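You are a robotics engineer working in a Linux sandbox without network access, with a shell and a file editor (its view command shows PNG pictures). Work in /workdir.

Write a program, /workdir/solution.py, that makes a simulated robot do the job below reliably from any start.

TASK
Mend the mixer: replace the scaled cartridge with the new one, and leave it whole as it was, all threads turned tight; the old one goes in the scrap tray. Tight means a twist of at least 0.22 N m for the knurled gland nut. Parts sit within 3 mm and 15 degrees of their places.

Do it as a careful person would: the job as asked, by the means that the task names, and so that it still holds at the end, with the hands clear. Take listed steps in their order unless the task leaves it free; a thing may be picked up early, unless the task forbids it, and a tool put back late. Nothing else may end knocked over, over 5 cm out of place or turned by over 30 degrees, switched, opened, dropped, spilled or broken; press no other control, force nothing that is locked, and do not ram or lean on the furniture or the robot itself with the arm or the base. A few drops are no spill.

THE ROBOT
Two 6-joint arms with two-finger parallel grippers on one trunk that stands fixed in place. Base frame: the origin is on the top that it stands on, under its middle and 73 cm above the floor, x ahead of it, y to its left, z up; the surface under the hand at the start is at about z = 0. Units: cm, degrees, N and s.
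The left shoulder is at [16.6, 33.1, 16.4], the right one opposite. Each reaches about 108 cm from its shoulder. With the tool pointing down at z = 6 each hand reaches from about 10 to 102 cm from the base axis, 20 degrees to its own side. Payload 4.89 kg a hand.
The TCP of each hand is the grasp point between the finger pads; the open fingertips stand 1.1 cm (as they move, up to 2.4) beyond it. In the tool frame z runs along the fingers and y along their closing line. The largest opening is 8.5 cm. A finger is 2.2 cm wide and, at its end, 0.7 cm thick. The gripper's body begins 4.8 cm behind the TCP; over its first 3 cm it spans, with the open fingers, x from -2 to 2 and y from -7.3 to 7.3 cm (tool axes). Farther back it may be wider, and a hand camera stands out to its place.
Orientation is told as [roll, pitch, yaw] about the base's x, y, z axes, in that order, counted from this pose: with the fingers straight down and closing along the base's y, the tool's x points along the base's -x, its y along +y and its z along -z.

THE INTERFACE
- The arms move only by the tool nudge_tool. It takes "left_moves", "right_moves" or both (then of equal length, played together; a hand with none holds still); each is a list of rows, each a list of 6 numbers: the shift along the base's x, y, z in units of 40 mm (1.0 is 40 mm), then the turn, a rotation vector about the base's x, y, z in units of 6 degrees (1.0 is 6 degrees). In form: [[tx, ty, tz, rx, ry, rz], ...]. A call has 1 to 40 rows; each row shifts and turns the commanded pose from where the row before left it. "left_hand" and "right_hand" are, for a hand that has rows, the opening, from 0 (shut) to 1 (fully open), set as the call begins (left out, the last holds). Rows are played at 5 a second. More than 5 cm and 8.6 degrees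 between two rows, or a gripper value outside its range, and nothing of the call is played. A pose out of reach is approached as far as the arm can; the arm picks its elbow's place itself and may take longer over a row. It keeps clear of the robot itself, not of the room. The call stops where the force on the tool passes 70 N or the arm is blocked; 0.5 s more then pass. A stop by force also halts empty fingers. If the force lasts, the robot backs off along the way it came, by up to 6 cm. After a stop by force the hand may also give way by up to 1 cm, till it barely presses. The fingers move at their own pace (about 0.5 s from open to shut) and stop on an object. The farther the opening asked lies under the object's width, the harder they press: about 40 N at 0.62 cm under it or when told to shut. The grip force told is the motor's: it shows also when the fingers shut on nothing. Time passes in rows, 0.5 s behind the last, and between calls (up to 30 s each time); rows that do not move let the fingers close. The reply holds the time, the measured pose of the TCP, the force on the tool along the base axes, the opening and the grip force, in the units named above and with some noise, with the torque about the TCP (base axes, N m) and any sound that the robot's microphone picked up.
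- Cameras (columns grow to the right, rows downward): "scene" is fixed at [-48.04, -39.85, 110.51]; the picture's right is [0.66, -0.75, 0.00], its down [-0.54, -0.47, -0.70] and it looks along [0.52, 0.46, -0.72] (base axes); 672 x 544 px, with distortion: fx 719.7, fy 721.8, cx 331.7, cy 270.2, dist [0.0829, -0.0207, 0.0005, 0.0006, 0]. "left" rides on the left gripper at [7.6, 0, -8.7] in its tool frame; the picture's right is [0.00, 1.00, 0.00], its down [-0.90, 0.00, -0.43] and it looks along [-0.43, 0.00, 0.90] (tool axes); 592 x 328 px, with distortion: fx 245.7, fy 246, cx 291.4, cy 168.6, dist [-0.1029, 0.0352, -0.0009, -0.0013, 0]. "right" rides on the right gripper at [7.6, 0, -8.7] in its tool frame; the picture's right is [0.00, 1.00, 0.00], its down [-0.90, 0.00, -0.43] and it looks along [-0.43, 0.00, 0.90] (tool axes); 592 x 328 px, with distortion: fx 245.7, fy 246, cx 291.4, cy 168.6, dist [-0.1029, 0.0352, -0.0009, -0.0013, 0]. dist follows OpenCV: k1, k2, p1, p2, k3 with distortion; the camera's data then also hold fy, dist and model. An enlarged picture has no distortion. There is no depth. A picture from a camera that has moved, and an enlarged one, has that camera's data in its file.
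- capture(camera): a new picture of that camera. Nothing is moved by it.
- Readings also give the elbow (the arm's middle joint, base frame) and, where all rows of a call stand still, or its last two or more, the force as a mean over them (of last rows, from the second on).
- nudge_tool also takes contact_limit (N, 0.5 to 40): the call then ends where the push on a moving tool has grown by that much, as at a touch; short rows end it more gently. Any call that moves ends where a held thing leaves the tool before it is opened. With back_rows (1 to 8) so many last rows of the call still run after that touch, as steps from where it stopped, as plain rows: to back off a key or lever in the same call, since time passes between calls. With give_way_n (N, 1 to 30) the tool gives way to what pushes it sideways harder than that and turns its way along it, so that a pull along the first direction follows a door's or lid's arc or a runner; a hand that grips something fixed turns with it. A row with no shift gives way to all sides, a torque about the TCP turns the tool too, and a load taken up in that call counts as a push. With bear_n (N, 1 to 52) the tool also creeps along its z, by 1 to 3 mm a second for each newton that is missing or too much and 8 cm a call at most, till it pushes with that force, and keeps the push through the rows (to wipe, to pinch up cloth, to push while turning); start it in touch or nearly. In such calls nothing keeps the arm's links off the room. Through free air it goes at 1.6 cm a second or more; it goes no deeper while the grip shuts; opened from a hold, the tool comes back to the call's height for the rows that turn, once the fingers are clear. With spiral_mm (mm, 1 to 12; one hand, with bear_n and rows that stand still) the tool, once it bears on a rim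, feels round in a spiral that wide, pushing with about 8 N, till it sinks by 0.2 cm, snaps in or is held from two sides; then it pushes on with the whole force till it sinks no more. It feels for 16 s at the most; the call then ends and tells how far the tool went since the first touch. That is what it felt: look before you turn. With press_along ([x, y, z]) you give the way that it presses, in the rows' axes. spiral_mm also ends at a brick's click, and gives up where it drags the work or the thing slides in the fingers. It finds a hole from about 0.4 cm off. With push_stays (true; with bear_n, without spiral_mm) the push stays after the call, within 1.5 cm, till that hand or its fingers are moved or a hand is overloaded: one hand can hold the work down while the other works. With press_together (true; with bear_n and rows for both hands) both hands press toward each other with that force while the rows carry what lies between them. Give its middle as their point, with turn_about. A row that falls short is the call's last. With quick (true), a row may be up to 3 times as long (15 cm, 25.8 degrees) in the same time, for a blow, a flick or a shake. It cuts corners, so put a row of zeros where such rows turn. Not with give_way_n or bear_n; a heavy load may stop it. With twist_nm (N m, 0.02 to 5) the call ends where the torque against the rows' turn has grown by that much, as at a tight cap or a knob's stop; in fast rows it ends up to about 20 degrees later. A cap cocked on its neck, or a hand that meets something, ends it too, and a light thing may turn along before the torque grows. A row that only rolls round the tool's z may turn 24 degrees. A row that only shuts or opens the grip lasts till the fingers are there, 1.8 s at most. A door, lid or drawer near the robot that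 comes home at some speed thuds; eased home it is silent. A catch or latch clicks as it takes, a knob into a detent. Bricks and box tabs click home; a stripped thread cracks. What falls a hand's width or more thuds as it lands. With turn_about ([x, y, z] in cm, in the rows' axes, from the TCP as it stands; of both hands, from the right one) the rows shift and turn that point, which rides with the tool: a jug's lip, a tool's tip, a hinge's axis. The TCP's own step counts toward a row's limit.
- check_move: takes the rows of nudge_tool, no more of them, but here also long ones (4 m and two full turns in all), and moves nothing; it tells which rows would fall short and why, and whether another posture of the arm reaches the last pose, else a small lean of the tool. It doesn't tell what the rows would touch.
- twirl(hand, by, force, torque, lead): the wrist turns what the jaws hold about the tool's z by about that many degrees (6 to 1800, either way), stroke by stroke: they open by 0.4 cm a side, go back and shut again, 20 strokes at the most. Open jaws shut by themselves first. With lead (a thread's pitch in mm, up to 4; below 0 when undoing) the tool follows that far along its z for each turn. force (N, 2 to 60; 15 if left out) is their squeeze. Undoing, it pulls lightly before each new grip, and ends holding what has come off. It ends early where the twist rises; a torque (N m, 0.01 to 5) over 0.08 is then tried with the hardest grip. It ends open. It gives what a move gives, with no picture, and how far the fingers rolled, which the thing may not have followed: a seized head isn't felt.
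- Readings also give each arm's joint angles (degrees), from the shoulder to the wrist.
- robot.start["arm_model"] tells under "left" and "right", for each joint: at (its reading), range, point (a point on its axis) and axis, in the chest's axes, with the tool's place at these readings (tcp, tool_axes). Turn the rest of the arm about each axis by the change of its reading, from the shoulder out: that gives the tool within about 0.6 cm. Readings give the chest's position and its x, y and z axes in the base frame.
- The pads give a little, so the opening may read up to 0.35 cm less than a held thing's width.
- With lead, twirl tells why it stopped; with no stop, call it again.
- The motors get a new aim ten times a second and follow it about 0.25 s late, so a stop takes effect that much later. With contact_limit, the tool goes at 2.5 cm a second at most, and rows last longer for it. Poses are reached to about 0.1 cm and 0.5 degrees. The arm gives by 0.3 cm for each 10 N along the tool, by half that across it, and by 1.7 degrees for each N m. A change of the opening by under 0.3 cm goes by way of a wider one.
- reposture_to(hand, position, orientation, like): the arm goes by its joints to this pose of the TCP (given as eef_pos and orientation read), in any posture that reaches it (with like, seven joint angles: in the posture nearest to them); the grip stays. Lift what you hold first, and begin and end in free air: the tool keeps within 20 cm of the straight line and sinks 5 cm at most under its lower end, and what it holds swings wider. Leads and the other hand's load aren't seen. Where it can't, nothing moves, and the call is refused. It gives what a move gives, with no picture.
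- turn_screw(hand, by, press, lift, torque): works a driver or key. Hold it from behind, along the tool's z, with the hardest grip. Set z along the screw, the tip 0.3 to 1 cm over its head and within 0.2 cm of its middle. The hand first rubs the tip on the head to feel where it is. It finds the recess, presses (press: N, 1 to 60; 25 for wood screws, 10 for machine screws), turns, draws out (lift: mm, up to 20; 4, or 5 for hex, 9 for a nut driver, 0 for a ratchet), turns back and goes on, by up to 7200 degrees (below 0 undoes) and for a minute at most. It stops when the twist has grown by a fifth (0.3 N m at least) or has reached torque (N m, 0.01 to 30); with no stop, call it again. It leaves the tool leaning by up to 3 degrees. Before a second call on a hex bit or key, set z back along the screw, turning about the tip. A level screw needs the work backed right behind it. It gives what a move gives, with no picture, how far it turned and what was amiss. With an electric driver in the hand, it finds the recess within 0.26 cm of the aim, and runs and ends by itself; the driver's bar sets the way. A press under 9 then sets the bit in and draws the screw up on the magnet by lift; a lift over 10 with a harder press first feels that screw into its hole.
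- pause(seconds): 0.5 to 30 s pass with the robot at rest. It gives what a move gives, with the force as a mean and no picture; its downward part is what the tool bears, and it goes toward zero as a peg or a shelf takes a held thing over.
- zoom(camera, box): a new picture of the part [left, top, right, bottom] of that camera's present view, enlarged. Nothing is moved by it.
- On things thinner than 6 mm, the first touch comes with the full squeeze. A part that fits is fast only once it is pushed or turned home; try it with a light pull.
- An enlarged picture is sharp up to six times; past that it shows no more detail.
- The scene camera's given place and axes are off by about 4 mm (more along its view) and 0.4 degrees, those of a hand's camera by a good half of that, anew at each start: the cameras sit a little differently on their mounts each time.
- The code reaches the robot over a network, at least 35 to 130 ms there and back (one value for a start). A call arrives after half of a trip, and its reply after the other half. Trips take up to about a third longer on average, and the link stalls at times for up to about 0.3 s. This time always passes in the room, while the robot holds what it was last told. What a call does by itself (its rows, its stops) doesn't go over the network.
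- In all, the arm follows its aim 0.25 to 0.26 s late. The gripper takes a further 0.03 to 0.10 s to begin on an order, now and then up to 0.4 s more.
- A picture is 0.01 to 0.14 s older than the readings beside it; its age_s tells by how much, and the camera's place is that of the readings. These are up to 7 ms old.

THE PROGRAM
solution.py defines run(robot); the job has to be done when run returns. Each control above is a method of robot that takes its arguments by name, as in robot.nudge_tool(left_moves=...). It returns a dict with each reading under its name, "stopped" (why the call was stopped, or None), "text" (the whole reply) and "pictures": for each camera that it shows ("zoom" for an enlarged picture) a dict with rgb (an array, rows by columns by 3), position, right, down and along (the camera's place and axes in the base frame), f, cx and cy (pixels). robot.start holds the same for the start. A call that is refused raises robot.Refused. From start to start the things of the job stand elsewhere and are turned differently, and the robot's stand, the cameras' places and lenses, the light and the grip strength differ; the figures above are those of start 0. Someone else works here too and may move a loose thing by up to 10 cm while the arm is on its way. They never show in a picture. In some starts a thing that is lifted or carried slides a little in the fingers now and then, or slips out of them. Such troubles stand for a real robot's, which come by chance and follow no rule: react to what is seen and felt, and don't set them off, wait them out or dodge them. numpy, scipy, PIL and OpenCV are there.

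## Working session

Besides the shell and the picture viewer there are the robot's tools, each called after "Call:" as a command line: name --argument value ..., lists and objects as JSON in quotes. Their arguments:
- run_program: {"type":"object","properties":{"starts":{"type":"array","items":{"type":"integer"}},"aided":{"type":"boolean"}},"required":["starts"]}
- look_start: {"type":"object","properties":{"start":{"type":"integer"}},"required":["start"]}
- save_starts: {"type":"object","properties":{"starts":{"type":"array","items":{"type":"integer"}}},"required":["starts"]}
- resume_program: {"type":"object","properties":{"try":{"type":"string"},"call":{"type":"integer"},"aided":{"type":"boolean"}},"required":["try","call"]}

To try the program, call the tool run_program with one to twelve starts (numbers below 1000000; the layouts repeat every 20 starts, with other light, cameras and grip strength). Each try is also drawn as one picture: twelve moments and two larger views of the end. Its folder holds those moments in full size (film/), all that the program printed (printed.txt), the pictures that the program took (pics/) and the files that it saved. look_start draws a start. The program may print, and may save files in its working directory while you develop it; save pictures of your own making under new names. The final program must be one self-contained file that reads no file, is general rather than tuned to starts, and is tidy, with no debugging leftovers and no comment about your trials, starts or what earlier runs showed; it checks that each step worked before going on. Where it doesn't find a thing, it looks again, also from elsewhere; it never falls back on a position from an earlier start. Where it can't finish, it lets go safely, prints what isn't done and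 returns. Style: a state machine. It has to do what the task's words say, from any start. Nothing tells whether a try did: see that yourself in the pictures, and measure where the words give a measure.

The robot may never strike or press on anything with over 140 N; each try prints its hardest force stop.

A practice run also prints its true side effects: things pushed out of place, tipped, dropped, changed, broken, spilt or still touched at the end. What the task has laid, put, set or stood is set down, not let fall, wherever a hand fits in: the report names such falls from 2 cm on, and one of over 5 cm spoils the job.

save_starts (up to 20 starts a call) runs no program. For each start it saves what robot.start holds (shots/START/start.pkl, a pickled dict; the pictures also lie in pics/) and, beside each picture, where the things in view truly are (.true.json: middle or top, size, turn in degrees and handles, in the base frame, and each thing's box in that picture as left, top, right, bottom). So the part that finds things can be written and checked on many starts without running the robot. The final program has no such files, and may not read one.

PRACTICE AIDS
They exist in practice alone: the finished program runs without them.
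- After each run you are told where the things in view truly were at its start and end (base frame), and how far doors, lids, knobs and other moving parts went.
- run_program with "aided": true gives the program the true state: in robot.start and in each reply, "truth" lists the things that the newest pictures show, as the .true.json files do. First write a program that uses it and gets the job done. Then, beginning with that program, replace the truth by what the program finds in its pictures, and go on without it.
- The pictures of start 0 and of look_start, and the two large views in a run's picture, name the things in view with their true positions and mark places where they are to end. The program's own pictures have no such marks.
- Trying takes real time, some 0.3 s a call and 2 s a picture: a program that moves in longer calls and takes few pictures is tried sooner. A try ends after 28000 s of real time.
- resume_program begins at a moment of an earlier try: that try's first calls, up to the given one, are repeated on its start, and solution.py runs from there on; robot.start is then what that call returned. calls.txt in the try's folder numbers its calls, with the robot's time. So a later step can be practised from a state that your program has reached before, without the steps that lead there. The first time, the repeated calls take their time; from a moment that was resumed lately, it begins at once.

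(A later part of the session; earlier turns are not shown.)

```bash
cd /workdir; cat src/10_geometry* src/20_shapes* src/30_vision*
```

```text
"""Mend the mixer: strip it, change its cartridge and build it up again.

Lengths are in cm, angles in degrees, poses are 4 x 4 matrices in the base frame.
"""
import itertools
import math
import re
from collections import Counter
from dataclasses import dataclass, replace
from enum import Enum
from functools import cached_property

import cv2
import numpy as np
from scipy.optimize import least_squares
from scipy.spatial.transform import Rotation

UP = np.array([0., 0., 1.])


# ---------------------------------------------------------------- geometry

def turn(axes, *angles):
    return Rotation.from_euler(axes, angles if len(angles) > 1 else angles[0], degrees=True).as_matrix()


def frame(position=(0, 0, 0), rotation=np.eye(3)):
    pose = np.eye(4)
    pose[:3, :3], pose[:3, 3] = rotation, position
    return pose


def apply(pose, points):
    return np.asarray(points, float) @ pose[:3, :3].T + pose[:3, 3]


def inverse(pose):
    return np.linalg.inv(pose)


def unit(vectors):
    vectors = np.asarray(vectors, float)
    return vectors / (np.linalg.norm(vectors, axis=-1, keepdims=True) + 1e-12)


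def wrap(angle, period=360.):
    return (angle + period / 2) % period - period / 2


def bearing(vector):
    return math.degrees(math.atan2(vector[1], vector[0]))


def towards(angle):
    return np.array([math.cos(math.radians(angle)), math.sin(math.radians(angle)), 0.])


def angle_between(a, b):
    return math.degrees(math.acos(np.clip(unit(a) @ unit(b), -1, 1)))


def at_height(point, z):
    return np.array([point[0], point[1], z], float)


def apart(a, b):
    """Distance between two points as seen from above."""
    return math.hypot(a[0] - b[0], a[1] - b[1])


def grid(xs, ys):
    x, y = np.meshgrid(xs, ys, indexing='ij')
    return np.stack([x, y, np.zeros(x.shape)], -1)


def corners(low, high):
    return np.array(list(itertools.product(*zip(low, high))), float)


def prism(radius, top):
    return np.array([radius * towards(angle) + z * UP for angle in range(0, 360, 30) for z in (0, top)])


# ---------------------------------------------------------------- shapes

class Shape:
    """A turned body with blocks on it, which knows the edges that a camera sees of it.

    profile: (radius, height) corners, anticlockwise; blocks: (middle, size) pairs;
    marks: (radius, height) of circles painted on faces that look up.
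    """
    CELL, FACETS, SPACING = .02, 60, .15

    def __init__(self, profile=(), blocks=(), marks=()):
        self.profile = np.array(profile, float).reshape(-1, 2)
        self.blocks = [(np.array(middle, float), np.array(size, float) / 2) for middle, size in blocks]
        edges = [*self._turned_edges(), *self._block_edges(), *(self._circle(mark, (0, 1), (0, 1), True) for mark in marks)]
        self.points, self.tangents, self.left, self.right, self.sharp = (np.concatenate(column) for column in zip(*edges))
        self.low, self.high = self.points.min(0), self.points.max(0)
        self.section = np.zeros((600, 200), np.uint8)
        if len(self.profile):
            cv2.fillPoly(self.section, [np.int32(self.profile / self.CELL + (0, 10))], 1)
            self.section = cv2.erode(self.section, np.ones((5, 5)))

    def _revolve(self, vector, shift=0.):
        angles = (np.arange(self.FACETS) + shift) * 2 * np.pi / self.FACETS
        return np.c_[vector[0] * np.cos(angles), vector[0] * np.sin(angles), np.full(self.FACETS, vector[1])]

    def _circle(self, corner, left, right, sharp):
        along = self._revolve(corner, .5) - self._revolve(corner, -.5)
        return self._revolve(corner), along, self._revolve(left), self._revolve(right), np.full(self.FACETS, sharp)

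    def _turned_edges(self):
        sides = np.roll(self.profile, -1, 0) - self.profile
        normals = unit(sides[:, ::-1] * (1, -1))
        for i, (corner, side, normal) in enumerate(zip(self.profile, sides, normals)):
            if corner[0] > 0:
                yield self._circle(corner, normals[i - 1], normal, normals[i - 1] @ normal < .75)
            if abs(normal[0]) > .5 and corner[0] > 0:
                count = math.ceil(np.linalg.norm(side) / self.SPACING)
                for k in range(count):
                    yield (self._revolve(corner + side * (k + .5) / count), self._revolve(side / count),
                           self._revolve(normal, -.5), self._revolve(normal, .5), np.zeros(self.FACETS, bool))

    def _block_edges(self):
        for middle, half in self.blocks:
            for a, b, c in (np.roll(np.eye(3), k, 0) for k in range(3)):
                count = int(np.clip(2 * (half @ a) / self.SPACING, 2, 40))
                steps = (2 * np.arange(count)[:, None] + 1) / count - 1
                for left, right in ((b, c), (b, -c), (-b, c), (-b, -c)):
                    yield (middle + half * (steps * a + left + right),
                           *(np.tile(v, (count, 1)) for v in (2 * half * a / count, left, right)), np.ones(count, bool))

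    def holds(self, points):
        rows = np.clip(points[..., 2] / self.CELL + 10, 0, len(self.section) - 1).astype(int)
        columns = np.minimum(np.hypot(points[..., 0], points[..., 1]) / self.CELL, self.section.shape[1] - 1).astype(int)
        inside = self.section[rows, columns] > 0
        for middle, half in self.blocks:
            inside |= (np.abs(points - middle) < half - 2 * self.CELL).all(-1)
        return inside

    def hides(self, pose, points, eye, depth=6.):
        """Which points have this shape within some depth before them, as seen from the eye."""
        local = inverse(pose)
        points, eye = apply(local, points), apply(local, eye)
        steps = depth * np.linspace(0, 1, 36)[:, None] ** 1.6
        return self.holds(points[:, None] + steps * unit(eye - points)[:, None]).any(1)

    def outline(self, pose, eye):
        """Points and tangents of the edges seen from the eye."""
        sight = apply(inverse(pose), eye) - self.points
        left, right = (sight * self.left).sum(1) > 0, (sight * self.right).sum(1) > 0
        chosen = (left != right) | (self.sharp & left)
        points, tangents = apply(pose, self.points[chosen]), self.tangents[chosen] @ pose[:3, :3].T
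        seen = ~self.hides(pose, points, eye)
        return points[seen], tangents[seen]


def shoulder(radius, top, rounding):
    """The corners of a rounded upper rim."""
    return [(radius - rounding * (1 - math.cos(a)), top - rounding * (1 - math.sin(a))) for a in np.linspace(0, np.pi / 2, 5)]


def disc(radius):
    return Shape(marks=[(radius, 0)])


@dataclass(frozen=True)
class Kind:
    """What is known of a part. Its own frame has the origin on the axis at its foot, and z up the axis."""
    name: str
    shape: Shape
    colour: str
    seat: float         # height of its foot in the mixer
    hold: float         # height of the TCP over its foot when it is held
    width: float        # the opening that holds it
    period: int         # it looks the same after this turn about its axis; 0: after any
    rests: tuple        # the other ways in which it can lie on a level, as tilt and turn about its axis
    grips: tuple        # how it is taken when it lies: the point between the pads, their line (None: across) and the opening


BODY = Shape([(1.27, .8), (2.4, .8), (2.4, 5), (1.6, 5), (1.6, 6.3), (1.27, 6.3)])
CARTRIDGE = Shape([(0, 0), (1.24, 0), (1.24, 3.17), (.77, 3.17), (.77, 5.05), (0, 5.05)],
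                  [((0, 0, 5.7), (.56, .85, 1.4)), ((0, 0, 1.81), (.49, 3.08, .58))])
NEW = Kind('new cartridge', CARTRIDGE, 'blue', seat=4., hold=5.9, width=1.6, period=180,
           rests=((90, 0), (90, 45), (90, -45), (105, 0)), grips=(((0, 0, 4.6), None, 1.6), ((0, 0, 1.2), None, 2.75)))
OLD = replace(NEW, name='scaled cartridge', colour='cream')
RING = Kind('pressure ring', Shape([(.85, 0), (1.48, 0), (1.48, .76), (.85, .76)]),
            'pale', seat=7.2, hold=2.45, width=2.9, period=0, rests=((90, 0),), grips=(((0, 0, .38), None, 2.9), ((0, 0, .6), None, 2.9)))
NUT = Kind('gland nut', Shape([(1.7, 0), (2.03, 0), (2.03, 2.85), (1.89, 2.99), (.89, 2.99), (.89, 2.72), (1.7, 2.72)]),
           'brass', seat=5.4, hold=3.05, width=4.05, period=0, rests=((90, 0), (180, 0)), grips=(((0, 0, 1.6), None, 4.05),))
DOME = Kind('dome', Shape([(2.13, 0), (2.39, 0), *shoulder(2.39, 3.9, .56), (.94, 3.9), (.94, 3.6), (1.7, 3.6), (2.13, 3.1)]),
            'pale', seat=5., hold=3.5, width=4.7, period=0, rests=NUT.rests, grips=(((0, 0, 1.9), None, 4.7),))
LEVER = Kind('lever', Shape([(0, 0), (1.29, 0), *shoulder(1.29, 2.11, .17), (0, 2.11)],
                            [((-3.1, 0, 1.65), (4.1, 1.4, .4))], [(.47, 2.14)]),
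             'pale', seat=9., hold=2.55, width=2.6, period=360, rests=((90, 97), (90, -97), (180, 0), (90, 0)),
             grips=(((0, 0, 1.55), (0, 1, 0), 2.6), ((-1.93, 0, 1.55), (1, 0, 0), 6.45), ((-1.93, 0, 1.05), (1, 0, 0), 6.45)))


# ---------------------------------------------------------------- pictures

FINGERTIPS = ((0, 1., 2.6, 4.7, 6.5, 8.5), (2.4, 2.43, 2.39, 2.16, 1.77, 1.1))
HAND_CAMERA = frame((7.55, 0, -8.68), turn('YZ', -25.5, 90))
# Bounds of the tints, counted from the tint of the table.
COLOURS = {'table': ((-.1, -.12, -9), (.1, .12, 9)),
           'red': ((.4, -.35, -9), (9, 9, 9)),
           'blue': ((-9, .4, -9), (.12, 9, 9)),
           'brass': ((.2, -9, -9), (.8, -.4, 9)),
           'cream': ((.2, -.4, -.5), (.45, 0, 9)),
           'pale': ((.12, -.05, -.15), (.4, .35, 9)),
           'dark': ((.1, .08, -9), (.4, .35, -.05))}


def fingertip(opening):
    """How far the fingertips stand beyond the TCP."""
    return float(np.interp(opening, *FINGERTIPS))


def tint(rgb):
    """Red over green, blue over green and brightness, as logarithms."""
    logs = np.log(np.asarray(rgb, np.float32) + 6)
    return np.stack([logs[..., 0] - logs[..., 1], logs[..., 2] - logs[..., 1], logs.mean(-1)], -1)


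def sample(image, pixels):
    pixels = np.asarray(pixels, np.float32)
    flat = pixels.reshape(-1, pixels.shape[-2], 2)
    return cv2.remap(image, flat, None, cv2.INTER_LINEAR).reshape(pixels.shape[:-1] + image.shape[2:])


@dataclass
class Camera:
    """What is learnt of the hand camera: its pose in the tool frame, and the tint that it gives the table."""
    mount: np.ndarray
    table: np.ndarray = None


class View:
    """A picture of the hand camera, freed of distortion, with the pose of the tool that took it."""

    def __init__(self, picture, camera, tool, opening):
        self.f, self.middle = picture['f'], np.array([picture['cx'], picture['cy']])
        self.camera, self.tool, self.opening, self.rgb = camera, tool, opening, picture['rgb']
        self.remount(camera.mount)
        if 'dist' in picture:
            lens = lambda fy: np.array([[self.f, 0, self.middle[0]], [0, fy, self.middle[1]], [0, 0, 1]])
            self.rgb = cv2.undistort(self.rgb, lens(picture['fy']), np.array(picture['dist'], float), None, lens(self.f))
        self.size = np.array(self.rgb.shape[1::-1])
        self._blurred = {}

    def remount(self, mount):
        camera = self.tool @ mount
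        self.eye, self.axes = camera[:3, 3], camera[:3, :3]

    def project(self, points):
        local = (points - self.eye) @ self.axes
        return self.middle + self.f * local[..., :2] / np.maximum(local[..., 2:], .1)

    def scale(self, point):
        """Pixels to the cm at a point."""
        return self.f / max((point - self.eye) @ self.axes[:, 2], .1)

    def on_level(self, pixels, z):
        local = (np.asarray(pixels, float) - self.middle) / self.f
        rays = local @ self.axes[:, :2].T + self.axes[:, 2]
        return self.eye + rays * (z - self.eye[2]) / np.minimum(rays[..., 2:], -.05)

    def shows(self, points):
        """Which points lie in the picture and not behind the fingers."""
        pixels = self.project(points)
        inside = ((pixels > 3) & (pixels < self.size - 4)).all(-1)
        local = inverse(self.tool)
        eye = apply(local, self.eye)
        rays = apply(local, points) - eye
        share = 1 / np.maximum(1, np.maximum(rays[..., 2] / (fingertip(self.opening) + .1 - eye[2]), rays[..., 0] / (-1.2 - eye[0])))
        passing = eye + rays * share[..., None]
        return inside & ~((passing[..., 0] < 1.25) & (np.abs(passing[..., 1]) > self.opening / 2 - .03))

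    @cached_property
    def tints(self):
        return tint(cv2.GaussianBlur(self.rgb.astype(np.float32), (0, 0), 1.))

    def coloured(self, colour):
        """A mask of the pixels that have a colour."""
        low, high = COLOURS[colour] + self.camera.table
        return ((self.tints > low) & (self.tints < high)).all(-1).astype(np.float32)

    @cached_property
    def edges(self):
        """Thin edges: each pixel holds strength * (cos, sin) of twice the direction across its edge."""
        image = cv2.GaussianBlur(self.rgb.astype(np.float32), (0, 0), 1.)
        image /= cv2.GaussianBlur(image.mean(2), (0, 0), 12)[..., None] + 25
        dx, dy = cv2.Sobel(image, -1, 1, 0) / 8, cv2.Sobel(image, -1, 0, 1) / 8
        best = np.argmax(dx * dx + dy * dy, 2)[..., None]
        dx, dy = np.take_along_axis(dx, best, 2)[..., 0], np.take_along_axis(dy, best, 2)[..., 0]
        size = np.hypot(dx, dy) + 1e-6
        faint = max(2.5 * float(np.median(size)), .006)
        thin = cv2.Canny(np.int16(dx * 1e4), np.int16(dy * 1e4), faint * 1e4, faint * 1.6e4, L2gradient=True) > 0
        strength = thin / (size * (size + faint))
        return np.dstack([(dx * dx - dy * dy) * strength, 2 * dx * dy * strength])

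    def edge_strength(self, pixels, normals, blur):
        """Near 1 where an edge with that normal runs through the pixel, 0 where none is within the blur."""
        if blur not in self._blurred:
            self._blurred[blur] = cv2.GaussianBlur(self.edges, (0, 0), blur) * np.float32(blur * math.sqrt(2 * np.pi))
        found = sample(self._blurred[blur], pixels)
        x, y = normals[..., 0], normals[..., 1]
        return np.clip(found[..., 0] * (x * x - y * y) + found[..., 1] * 2 * x * y, 0, 1)

    def outline(self, shape, pose, others=()):
        """A shape's edges in this picture: points, pixels, normals and the share of each in the whole outline."""
        points, tangents = shape.outline(pose, self.eye)
        along = self.project(points + tangents) - self.project(points)
        lengths = np.linalg.norm(along, axis=1)
        shown = self.shows(points)
        for other in others:
            shown &= ~other[0].hides(other[1], points, self.eye)
        shares = lengths[shown] / max(lengths[shown].sum(), .6 * lengths.sum(), 1e-6)
        return points[shown], self.project(points[shown]), unit(along[shown, ::-1] * (1, -1)), shares


def match(shape, pose, view, others=()):
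    """How much of a shape's outline the picture bears out, from 0 to 1."""
    points, pixels, normals, shares = view.outline(shape, pose, others)
    return float(view.edge_strength(pixels, normals, 1.5) @ shares) if len(points) else 0.


def shift(shape, pose, view, shifts, blur):
    """The pose, moved by the one of some shifts at which the shape matches best, and that rough match."""
    points, _, normals, shares = view.outline(shape, pose)
    if len(points) < 8:
        return pose, 0.
    every = math.ceil(len(points) / 120)
    pixels = view.project(points[::every] + shifts[:, None])
    scores = view.edge_strength(pixels, normals[::every], max(1.5, round(blur))) @ shares[::every] * every
    return frame(shifts[scores.argmax()]) @ pose, scores.max()


def settle(shape, pose, views, freedom, reach=.15, axes=np.eye(3), others=()):
    """Draws a shape's outline onto the edges within reach of it.

    freedom: how far the pose may be off, as three shifts along and three turns about the axes.
    """
    slack = np.array(freedom, float) * np.repeat([1, np.pi / 180], 3)
    used = np.zeros(6)
    steps = np.linspace(-2.5, 2.5, 21)
    for progress in np.r_[np.linspace(0, 1, 8), 1, 1]:
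        pivot = apply(pose, (0, 0, (shape.low[2] + shape.high[2]) / 2))
        normal_matrix, pull = np.eye(6), -used
        for view in views:
            points, pixels, normals, shares = view.outline(shape, pose, others)
            if len(points) < 8:
                continue
            blur = max(reach * view.scale(pivot), 1.5) ** (1 - progress) * 1.5 ** progress
            found = view.edge_strength(pixels[:, None] + blur * steps[:, None] * normals[:, None], normals[:, None], .8)
            found = found * np.exp(-steps ** 2 / 2)
            weights = 150 * shares * np.minimum(found.sum(1) * blur / 8, 1) / blur ** 2
            offsets = blur * (found @ steps) / (found.sum(1) + 1e-6)
            depth = (points - view.eye) @ view.axes[:, 2]
            slope = np.c_[view.f * normals, -((pixels - view.middle) * normals).sum(1)] @ view.axes.T / depth[:, None]
            jacobian = np.c_[slope @ axes, np.cross(points - pivot, slope) @ axes] * slack
            normal_matrix = normal_matrix + jacobian.T @ (jacobian * weights[:, None])
            pull = pull + jacobian.T @ (weights * offsets)
        step = np.linalg.solve(normal_matrix, pull)
        used = used + step
        shift, spin = (step * slack).reshape(2, 3) @ axes.T
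        pose = frame(pivot + shift, Rotation.from_rotvec(spin).as_matrix()) @ frame(-pivot) @ pose
    return pose
```

```bash
cd /workdir; cat src/33_room* src/35_finding*
```

```text
# ---------------------------------------------------------------- the room

PLATE, TRAY, LEAFLET = (10., 14., .8), (12., 10., 2.5), (19.3, 42., 26.5)
TRAY_FLOOR = .4
CELL = .5
MAP = grid(np.arange(-5, 72, CELL), np.arange(-55, 58, CELL))


class Solid:
    """The convex hull of something that stands on the table."""
    WAYS = np.array([turn('ZY', around, -up)[:, 0] for around in range(0, 360, 15) for up in (0, 20, 45, 70, 90)])

    def __init__(self, pose, points):
        self.points = apply(pose, points)
        self.ways = self.WAYS @ turn('z', bearing(pose[:3, 0])).T
        self.extent = (self.points @ self.ways.T).max(0)

    def distance(self, points):
        return (points @ self.ways.T - self.extent).max(-1)

    def shadow(self, view, border=0):
        """A mask of what it hides in a picture."""
        mask = np.zeros(view.size[::-1], np.uint8)
        pixels = view.project(self.points[(self.points - view.eye) @ view.axes[:, 2] > 1])
        if len(pixels):
            cv2.fillConvexPoly(mask, cv2.convexHull(np.int32(pixels)), 1)
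        return cv2.dilate(mask, np.ones((2 * border + 1,) * 2))


def block(size):
    return corners((-size[0] / 2, -size[1] / 2, 0), (size[0] / 2, size[1] / 2, size[2]))


def beyond(pose, size, points):
    """How far points lie outside a rectangle on the table; below 0 inside it."""
    return (np.abs(apply(inverse(pose), points)) - np.divide(size, 2))[..., :2].max(-1)


class Room:
    """Where things were last seen, and where the table is bare."""

    def __init__(self, bare, mixer, tray, leaflet):
        self.bare, self.mixer, self.tray, self.leaflet = bare, mixer, tray, leaflet
        self.parts = {}
        far_edge = MAP[bare.sum(1) > 20, 0, 0].max()
        self.wall = Solid(frame((far_edge + 50, 0, 0)), block((100, 300, 200)))

    def seat(self, kind):
        return self.mixer @ frame(kind.seat * UP)

    def on_mixer(self, pose):
        return apart(pose[:3, 3], self.mixer[:3, 3]) < 2.5 and pose[2, 3] > 3.4

    def in_tray(self, point):
        return beyond(self.tray, TRAY, point) < -.3

    def level(self, point):
        """The height at which something rests there."""
        return PLATE[2] if beyond(self.mixer, PLATE, point) < 0 else TRAY_FLOOR if self.in_tray(point) else 0.

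    def rule_out(self, point):
        """Notes that the table is not bare round a point."""
        self.bare[np.linalg.norm(MAP - at_height(point, 0), axis=-1) < 3] = 0

    def leaflet_solid(self):
        tent = block(LEAFLET)
        tent[tent[:, 2] > 0, 0] = 0
        return Solid(self.leaflet, tent)

    def tall_things(self, but=None):
        fixed = [self.leaflet_solid(), Solid(self.mixer, np.r_[prism(2.5, 5), prism(1.7, 6.4)]),
                 Solid(self.mixer, corners((-9.6, -.9, 2.5), (0, .9, 4.5))), Solid(frame(), prism(4.5, 12))]
        return fixed + [Solid(pose, kind.shape.points) for kind, pose in self.parts.items() if kind is not but]

    def things(self, but=None):
        rim = [Solid(self.tray, corners(low, (6, 5, TRAY[2])) * flip)
               for low in ((5.6, -5, 0), (-6, 4.6, 0)) for flip in ((1, 1, 1), (-1, -1, 1))]
        return [*self.tall_things(but), *rim, Solid(self.mixer, block(PLATE)), self.wall]


# ---------------------------------------------------------------- finding

SEEN, SURE = .5, .6     # the match from which a part counts as seen, and from which no better one is sought
DOUBT = .08             # by how much an unusual pose has to match better than a usual one
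MARKS = [(disc(.39), (x, y, .9)) for x in (-3.8, 3.8) for y in (-5.8, 5.8)] + [(disc(.47), (-.08, 0, 11.14))]


def table_tint(views):
    """The table fills most of the space before the robot."""
    points = grid(np.arange(10, 45), np.arange(-25, 35))
    return np.median(np.concatenate([sample(view.tints, view.project(points))[view.shows(points)] for view in views]), 0)


def share(views, colour, points):
    """For each point, in what share of the pictures that show it it has a colour."""
    shown = np.array([view.shows(points) for view in views])
    hits = np.array([sample(view.coloured(colour), view.project(points)) for view in views])
    return ((hits * shown).sum(0) / np.maximum(shown.sum(0), 1)).astype(np.float32)


def find_box(inside, around, size, least):
    """The pose of the rectangle that has most of one map inside it and of another round it, or None."""
    span = np.arange(-(half := int(math.hypot(*size[:2]) / 2 / CELL) + 4), half + 1) * CELL
    best, found = least, None
    for yaw in range(-90, 90, 2):
        gap = beyond(frame(rotation=turn('z', yaw)), size, grid(span, span))
        means = [cv2.filter2D(image, -1, zone / np.float32(zone.sum()), borderType=cv2.BORDER_CONSTANT)
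                 for image, zone in ((inside, gap < 0), (around, np.abs(gap - .75) < .75))]
        score = means[0] * means[1]
        if score.max() > best:
            best, found = score.max(), frame(MAP.reshape(-1, 3)[score.argmax()], turn('z', yaw))
    return found


def find_bare(views):
    """A map of where any picture shows the table itself."""
    return np.float32(share(views, 'table', MAP) > .1)


def find_tray(views):
    red = share(views, 'red', MAP + TRAY[2] * UP)
    return find_box(red, 1 - red, TRAY, .5)


def find_leaflet(bare):
    return find_box(1 - bare, bare, LEAFLET, .3)


def find_plate(views, bare):
    return find_box(share(views, 'dark', MAP + PLATE[2] * UP), bare, PLATE, .25)


def slide(shape, pose, view, reach, step):
    """The pose, moved over the table to where the shape matches best, and that match."""
    shifts = grid(*[np.arange(-reach, reach + step / 2, step)] * 2).reshape(-1, 3)
    return shift(shape, pose, view, shifts, step * view.scale(pose[:3, 3]))


def sight_marks(view, mixer):
    """The plate's screws and the lever's dot: where each is on the mixer, and where in the picture."""
    for shape, point in MARKS:
        pose, _ = slide(shape, frame(apply(mixer, point)), view, 1., .08)
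        pose = settle(shape, pose, [view], (.3, .3, 0, 0, 0, 0), .08)
        if match(shape, pose, view) > .62:
            yield view, point, view.project(pose[:3, 3])


def calibrate(sightings, mixer):
    """The camera's mount and the mixer's pose that agree best with the sightings, and how many of them agree."""
    def poses(values):
        return (HAND_CAMERA @ frame(values[:3], turn('xyz', *values[3:6])),
                frame((*values[6:8], 0)) @ mixer @ frame(rotation=turn('z', values[8])))

    def misses(values):
        mount, pose = poses(values)
        for view, _, _ in sightings:
            view.remount(mount)
        pixels = [view.project(apply(pose, point)) - pixel for view, point, pixel in sightings]
        return np.r_[np.ravel(pixels) / .4, values / (.2, .2, .33, .25, .25, .25, 1, 1, 3)]

    best = least_squares(misses, np.zeros(9), loss='soft_l1').x
    return *poses(best), int((np.abs(misses(best)[:-9]).reshape(-1, 2).max(1) < 3).sum())


def face_spout(mixer, view):
    """Of the plate's two ways round, the one in which the lever points along -x, as the spout does."""
    return max((mixer @ frame(rotation=turn('z', yaw)) for yaw in (0, 180)),
               key=lambda pose: slide(LEVER.shape, pose @ frame(LEVER.seat * UP), view, 1., .1)[1])


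def middle(kind, pose):
    return apply(pose, kind.shape.high[2] / 2 * UP)


def put_down(kind, rotation, point, level):
    """The pose of a part that is turned so and rests on a level, with its middle over a point."""
    lowest = (kind.shape.points @ rotation[2]).min()
    return frame(at_height(point - middle(kind, frame(rotation=rotation)), level - lowest), rotation)


def resting_turns(kind):
    for tilt, roll in ((0, 0), *kind.rests):
        for yaw in range(0, 360 if tilt % 180 else max(kind.period, 1), 15):
            yield turn('ZYZ', yaw, tilt, roll)


def patches(kind, view, room):
    """Where the table holds patches of a part's colour and size that nothing else accounts for."""
    mask = np.uint8(view.coloured(kind.colour))
    for solid in room.tall_things(but=kind):
        mask[solid.shadow(view, 5) > 0] = 0
    gap = 2 * int(.15 * view.f / view.eye[2]) + 1
    _, _, stats, centres = cv2.connectedComponentsWithStats(cv2.morphologyEx(mask, cv2.MORPH_OPEN, np.ones((gap, gap))))
    for area, point in zip(stats[1:, cv2.CC_STAT_AREA], view.on_level(centres[1:], 1.5)):
        inside = (point[:2] > MAP[0, 0, :2]).all() and (point[:2] < MAP[-1, -1, :2]).all()
        if inside and 1 < area / view.scale(point) ** 2 < 40 and view.shows(point):
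            yield point


def best(fits):
    return max(fits, key=lambda fit: fit[1], default=(None, 0.))


def refit(kind, pose, view, reach):
    """The pose of a part that rests about so within some reach, or propped up by something, and its match."""
    lying = abs(pose[2, 2]) < .9
    lean, spin = 5 if lying and kind.period else 0, 10 if lying or kind.period else 0
    pose, _ = slide(kind.shape, pose, view, reach, reach / 12)
    fits = []
    for freedom, doubt in (((.4, .4, 0, lean, lean, spin), 0), ((.4, .4, .3, 10, 10, spin), DOUBT)):
        for near in (.3, .1):
            pose = settle(kind.shape, pose, [view], freedom, near)
        if not doubt or -.15 < apply(pose, kind.shape.points)[:, 2].min() < PLATE[2] + .15:
            fits.append((pose, match(kind.shape, pose, view) - doubt))
    return best(fits)


def has_colour(kind, pose, view):
    inside = Solid(pose, kind.shape.points).shadow(view)
    return (view.coloured(kind.colour) * inside).sum() > .2 * inside.sum()


def lies_free(kind, pose, view, room):
    """Whether a fit has the part's colour, and table, plate or tray round it; a drawing or a mere edge has not."""
    solid, border = Solid(pose, kind.shape.points), int(.4 * view.scale(pose[:3, 3]))
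    around = solid.shadow(view, 2 * border) - solid.shadow(view, border)
    ground = np.max([view.coloured(colour) for colour in ('table', 'dark', 'red')], 0)
    gap = min(other.distance(middle(kind, pose)) for other in room.tall_things(but=kind))
    return gap > .5 and has_colour(kind, pose, view) and (ground * around).sum() > .5 * around.sum()


def find_resting(kind, point, view, room):
    """The pose of a part that rests in any way near a point, and its match."""
    rough = [slide(kind.shape, put_down(kind, rotation, point, room.level(point)), view, 2.4, .2) for rotation in resting_turns(kind)]
    fits = [refit(kind, pose, view, .6) for pose, _ in sorted(rough, key=lambda fit: -fit[1])[:8]]
    return best(fit for fit in fits if lies_free(kind, fit[0], view, room))


def find_on_mixer(kind, view, room):
    """The pose of a part that sits on the mixer, home or not, and its match."""
    lifts, body = np.outer(np.arange(-.2, 3.6, .05), UP), [(BODY, room.mixer)]
    rough = [shift(kind.shape, room.seat(kind) @ frame(rotation=turn('z', yaw)), view, lifts, 2.)
             for yaw in range(0, max(kind.period, 1), 15)]
    pose = settle(kind.shape, best(rough)[0], [view], (.01, .01, .3, .3, .3, 8 if kind.period else 0), .1, others=body)
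    fits = [(pose, match(kind.shape, pose, view, body))]
    if fits[0][1] < SURE:
        fits += [fit for fit in cocked_fits(kind, pose[:3, :3], view, room) if room.on_mixer(fit[0]) and has_colour(kind, fit[0], view)]
    return best(fits)


def cocked_fits(kind, rotation, view, room):
    """Poses in which a part may hang aslant on the mixer, and their matches."""
    seat, body = room.seat(kind)[:3, 3], [(BODY, room.mixer)]
    shifts = np.concatenate([grid(*[np.arange(-1.6, 1.7, .2)] * 2).reshape(-1, 3) + lift * UP for lift in (1, 2, 3, 4)])
    leans = [turn('ZYZ', way, tilt, -way) for tilt in (10, 25, 40) for way in range(0, 360, 30)]
    rough = [shift(kind.shape, frame(seat, lean @ rotation), view, shifts, .15 * view.scale(seat)) for lean in leans]
    for pose, _ in sorted(rough, key=lambda fit: -fit[1])[:5]:
        for near in (.3, .1):
            pose = settle(kind.shape, pose, [view], (.4, .4, .6, 10, 10, 10 if kind.period else 0), near, others=body)
        if pose[2, 3] > kind.seat + .4:
            yield pose, match(kind.shape, pose, view, body) - DOUBT


def find_in_hand(kind, pose, view):
    """The pose of a held part that should be about there, and its match.

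    It slides mostly along the fingers; more than that is believed only if it matches clearly better.
    """
    axes, spin = view.tool[:3, :3], 5 if kind.period else 0
    fits = []
    for across, freedom, doubt in ((0, (.01, .04, .3, 0, 0, spin), 0), (.6, (.2, .04, .3, 1, 6, spin), DOUBT)):
        shifts = grid(np.arange(-across, across + .01, .075), np.arange(-.9, .91, .075)).reshape(-1, 3)[:, (0, 2, 1)] @ axes.T
        fit = settle(kind.shape, shift(kind.shape, pose, view, shifts, 2.)[0], [view], freedom, .1, axes)
        fits.append((fit, match(kind.shape, fit, view) - doubt))
    return best(fits)
```

```bash
cd /workdir; cat src/40_arm* src/45_grasps*
```

```text
# ---------------------------------------------------------------- the arms

WIDEST = 8.5
FINGERS_DOWN = np.diag([-1., 1., -1.])
ARM_LENGTH, WRIST_LENGTH, WRIST_OFFSET = 81.7, 24.2, 13.3
LEAN = 30               # how far the hand may lean any way; further only along the arm, and away from its camera
GIVE = .04              # how far the arm gives along the tool for each N


class Slipped(Exception):
    """The part has left the fingers."""


class Stuck(Exception):
    """The job can't go on."""


@dataclass(frozen=True, eq=False)
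class Stance:
    """A pose of the tool. The yaw is not wrapped, as the wrist can't turn for ever; the pitch lifts the camera's side."""
    position: np.ndarray
    yaw: float = 0.
    pitch: float = 0.

    @cached_property
    def pose(self):
        return frame(self.position, turn('ZY', self.yaw, self.pitch) @ FINGERS_DOWN)

    @property
    def height(self):
        return self.position[2]

    def at(self, height):
        return Stance(at_height(self.position, height), self.yaw, self.pitch)

    def raised(self, by):
        return self.at(self.height + by)

    def turned_to(self, yaw):
        return Stance(self.position, yaw, self.pitch)

    def eased(self):
        return Stance(self.position, self.yaw, min(self.pitch, LEAN))

    def way_through(self, goals, step, angle):
        """The stances on the straight lines from goal to goal, at most a step and an angle apart."""
        marks = [np.r_[stance.position, stance.yaw, stance.pitch] for stance in (self, *goals)]
        way = []
        for start, end in zip(marks, marks[1:]):
            count = math.ceil(max(np.linalg.norm((end - start)[:3]) / step, np.linalg.norm((end - start)[3:]) / angle))
            way += [Stance(values[:3], *values[3:]) for values in np.linspace(start, end, count + 1)[1:]]
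        return way or [self]


def rows_through(poses):
    return [[*((b - a)[:3, 3] / 4).tolist(), *(Rotation.from_matrix((b @ inverse(a))[:3, :3]).as_rotvec(degrees=True) / 6).tolist()]
            for a, b in zip(poses, poses[1:])]


class Arm:
    """One arm: its last readings, and the pose that it was last told to take."""
    STILL = [0.] * 6

    def __init__(self, robot, side):
        self.robot, self.side, self.sign = robot, side, 1 if side == 'right' else -1
        self.shoulder = np.add(robot.start['chest position'], robot.start['arm_model'][side]['point'][0])
        self.base = at_height(self.shoulder, 0)
        self.camera = Camera(HAND_CAMERA)
        self.sounds = []
        self._read(robot.start)
        self._aim_here()

    def _read(self, reply):
        self.position = np.array(reply[f'{self.side}_eef_pos'], float)
        self.pose = frame(self.position, turn('xyz', *reply[f'{self.side}_orientation']) @ FINGERS_DOWN)
        self.opening, self.squeeze = reply[f'{self.side}_width'], reply[f'{self.side}_gripper_force']
        self.force, self.torque = np.array(reply[f'{self.side}_contact_force']), reply[f'{self.side}_ft_torque']
        self.joints = reply[f'{self.side}_joint angles']
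        self.sounds += re.findall(r'\b(?:snap|pop|crack)\b', ' '.join(re.findall(r'heard:.*', reply['text'])))

    def _aim_here(self):
        about = self.sign * (self.joints[0] - self.joints[6])
        yaw = about + wrap(bearing(self.pose[:3, 1]) - 90 - about)
        self.aim = self.pose @ frame(-GIVE * (self.force @ self.pose[:3, 2]) * UP)
        self.stance = Stance(self.aim[:3, 3], yaw, math.degrees(math.asin(self.pose[2, 0])))

    def _call(self, control, **arguments):
        """Runs a control of the robot, and tells why it stopped early, if it did."""
        reply = control(**arguments)
        self._read(reply)
        stop = reply['stopped']
        if stop:
            self._aim_here()
            if 'left the tool' in stop:
                raise Slipped
            if not {'contact_limit', 'twist_nm', 'bear_n'} & set(arguments):
                raise Stuck(f'the arm was stopped: {stop}')
        return stop

    def _nudge(self, rows, opening=None, **options):
        if opening is not None:
            options[f'{self.side}_hand'] = min(opening / WIDEST, 1.)
        return self._call(self.robot.nudge_tool, **{f'{self.side}_moves': rows}, **options)

    def heading(self, stance):
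        """The way that the arm points; it is also the yaw at which the wrist's turn is in the middle of its range."""
        span = apply(stance.pose, -WRIST_LENGTH * UP) - self.base
        return bearing(span) - self.sign * math.degrees(math.asin(min(1, WRIST_OFFSET / math.hypot(*span[:2]))))

    def unwound(self, stance):
        heading = self.heading(stance)
        return stance.turned_to(heading + wrap(stance.yaw - heading))

    def balls(self, stance, opening):
        """The fingers, gripper, camera and wrist as balls: their middles and radii. The last is the forearm's end."""
        tip, half = fingertip(opening), opening / 2
        fingers = [(x, half + .35, tip - .4, .4) for x in (-.7, 0, .7)] + [(x, half + .4, tip - 1.3, .6) for x in (-.5, .5)]
        fingers += [(0, half + .8, tip - 3, 1.2), (0, half + 1.4, -3, 1.6), (0, max(half + 1, 3), -6.3, 2.2)]
        body = [(0, 0, -7, 2.5), (0, 0, -12, 4.3), (0, 0, -18, 4.5), (0, 0, -WRIST_LENGTH, 5.5), (7.5, 0, -10, 3)]
        local = np.r_[fingers, np.multiply(fingers, (1, -1, 1, 1)), body]
        aside = self.sign * towards(self.heading(stance) - 90)
        bend = apply(stance.pose, -WRIST_LENGTH * UP) + 10 * self.sign * unit(np.cross(stance.pose[:3, 2], aside))
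        return np.r_[apply(stance.pose, local[:, :3]), bend + np.outer((0, 6, 16, WRIST_OFFSET), aside)], np.r_[local[:, 3], [5.5] * 4]

    def allows(self, stance):
        """Whether arm and wrist reach so far, with the bulk of the hand above the table and clear of the forearm."""
        middles, radii = self.balls(stance, WIDEST)
        heading = self.heading(stance)
        return (np.linalg.norm(middles[-1] - self.shoulder) < ARM_LENGTH - 1 and abs(stance.yaw - heading) < 166
                and abs(stance.pose[:3, 2] @ towards(heading + 90)) < .55 and (middles[:, 2] - radii)[radii > 2].min() > 1)

    def _rows(self, goals, step, angle):
        return rows_through([self.aim] + [stance.pose for stance in self.stance.way_through(goals, step, angle)])

    def reaches(self, *goals):
        return 'every row is in reach' in self.robot.check_move(**{f'{self.side}_moves': self._rows(goals, 15, 30)})['text']

    def move(self, goal, step=4., via=(), **options):
        """Moves straight to a stance, by at most a step in each row. Tells why it stopped early, if it did."""
        rows = self._rows([*via, goal], step, 7)
        for first in range(0, len(rows), 40):
            if stop := self._nudge(rows[first:first + 40], **options):
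                return stop
        miss = self.position - goal.position
        if np.linalg.norm(miss) > 3:
            self._aim_here()
            raise Stuck('a place is out of reach')
        trust = 0 if np.linalg.norm(self.force) > 4 else 1 if np.linalg.norm(miss) > .3 + .2 * step else .4 if step < 1 else 0
        self.stance = Stance(goal.position + trust * miss, goal.yaw, goal.pitch)
        self.aim = self.stance.pose

    def roll(self, by, **options):
        """Turns the upright tool about its axis, anticlockwise from above."""
        count = math.ceil(abs(by) / 20 + 1e-6)
        stop = self._nudge([[0, 0, 0, 0, 0, by / count / 6]] * count, **options)
        if not stop:
            self.stance = self.stance.turned_to(self.stance.yaw + by)
            self.aim = frame(self.aim[:3, 3], turn('z', by) @ self.aim[:3, :3])
        return stop

    def set_opening(self, opening):
        self._nudge([self.STILL], opening)

    def bear(self, force, rows=(STILL,) * 3, **options):
        """Pushes along the tool with a force."""
        self._nudge(list(rows), bear_n=force, **options)
        self._aim_here()

    def wait(self, seconds):
        self._call(self.robot.pause, seconds=seconds)

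    def mean_twist(self):
        """The torque that resists a clockwise turn; single readings shake too much."""
        torques = [self.torque[2]]
        for _ in range(5):
            self.wait(.5)
            torques.append(self.torque[2])
        return np.mean(torques)

    def look(self):
        return View(self.robot.capture(camera=self.side)['pictures'][self.side], self.camera, self.pose, self.opening)

    def look_at(self, point, reach):
        """An enlarged picture of all within some reach of a point."""
        lens = self.robot.start['pictures'][self.side]
        size = np.array(lens['rgb'].shape[1::-1])
        x, y, depth = apply(inverse(self.pose @ self.camera.mount), point)
        slope = np.clip(np.array([x, y]) / max(depth, 1), -1.5, 1.5)
        square = slope @ slope
        pixel = (lens['cx'], lens['cy']) + lens['f'] * slope * (1 + lens['dist'][0] * square + lens['dist'][1] * square ** 2)
        half = size * np.clip(reach * lens['f'] / max(depth, 1) / size[1], .08, .5)
        pixel = np.clip(pixel, half, size - half)
        picture = self.robot.zoom(camera=self.side, box=[int(v) for v in (*(pixel - half), *(pixel + half))])['pictures']['zoom']
        return View(picture, self.camera, self.pose, self.opening)


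# ---------------------------------------------------------------- grasps

YAWS = sorted(range(-165, 181, 15), key=abs)
DETOUR = 1.             # the cost of a grasp that only moves a part to a better place


@dataclass(frozen=True, eq=False)
class Grasp:
    """A way to take a part."""
    stance: Stance
    width: float
    resting: np.ndarray     # how the part is turned when it is set down, for a hand without yaw
    cost: float
    direct: bool = False    # whether it holds the part as is needed to fit it

    @property
    def opening(self):
        return min(self.width + 2, WIDEST)

    def distance(self, other):
        """How unlike another grasp it is; 20 degrees count as much as 1 cm."""
        a, b = self.stance, other.stance
        return (np.linalg.norm(a.position - b.position) + math.hypot(a.yaw - b.yaw, a.pitch - b.pitch) / 20
                + abs(self.width - other.width) + abs(self.cost - other.cost))


def upright(pose):
    return pose[2, 2] > .97


def direct_grasps(kind, pose):
    """From straight above; the lever only with its arm between the fingers."""
    facing = bearing(pose[:3, 0])
    for rank, yaw in enumerate(np.add(facing, (0, 15, -15, 180)) if kind is LEVER else YAWS):
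        yield Grasp(Stance(apply(pose, kind.hold * UP), yaw), kind.width, turn('z', facing - yaw), .01 * rank, direct=True)


def pinches(kind, pose):
    """Where fingers that close along a level line hold a part: the point between them, the hand's yaw and the width."""
    axis, length = pose[:3, 2], kind.shape.high[2]
    for point, line, width in (*kind.grips, (length / 2 * UP, UP, length)):
        if line is None:
            yaws = [bearing(axis)] if abs(axis[2]) < .97 else range(0, 180, 30)
        else:
            line = pose[:3, :3] @ line
            yaws = [bearing(line) + 90] if abs(line[2]) < .3 else []
        yield from ((point, yaw + flip, width) for yaw in yaws for flip in (0, 180))


def righting(kind, rotation):
    """The swing about y that stands a part up, or lays it on its side if it is upside down; 0 if there is none."""
    x, y, z = rotation[:, 2]
    swing = math.degrees(math.atan2(-x, z))
    if upright(rotation) or abs(y) > .3:
        return 0
    if abs(swing) > 135:
        return 0 if kind is LEVER and abs(rotation[1, 0]) < .9 else (swing - 90) % 360
    # The ring is too low for a hand that leans far: it is set down aslant, and settles by itself.
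    return min(swing, 2 * LEAN) if kind is RING else swing


def grip_depth(kind, rotation, point, pitch):
    """How far fingers with that pitch can reach past a point of a resting part and still clear the table."""
    height = apply(put_down(kind, rotation, np.zeros(3), 0), point)[2]
    return min((height - .1 - 1.1 * abs(math.sin(math.radians(pitch)))) / math.cos(math.radians(pitch)), 1.2)


def other_grasps(kind, pose):
    """Those that help a fallen part to its feet, and those that only move a part."""
    for rank, (point, yaw, width) in enumerate(pinches(kind, pose)):
        rotation = turn('z', -yaw) @ pose[:3, :3]
        ways = [(lean * LEAN, 0, DETOUR + .2 * abs(lean)) for lean in (0, .5, -.5, 1, -1)]
        if swing := righting(kind, rotation):
            ways.append((np.clip(-swing, -LEAN, 45), swing, 0))
        for pitch, swing, cost in ways:
            resting = turn('y', swing) @ rotation
            depth = min(grip_depth(kind, rotation, point, pitch), grip_depth(kind, resting, point, pitch + swing))
            if depth > .2 and -LEAN <= pitch + swing < 80:
                position = apply(Stance(apply(pose, point), yaw, pitch).pose, (depth - fingertip(width)) * UP)
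                yield Grasp(Stance(position, yaw, pitch), width, resting, cost + .01 * rank)
```

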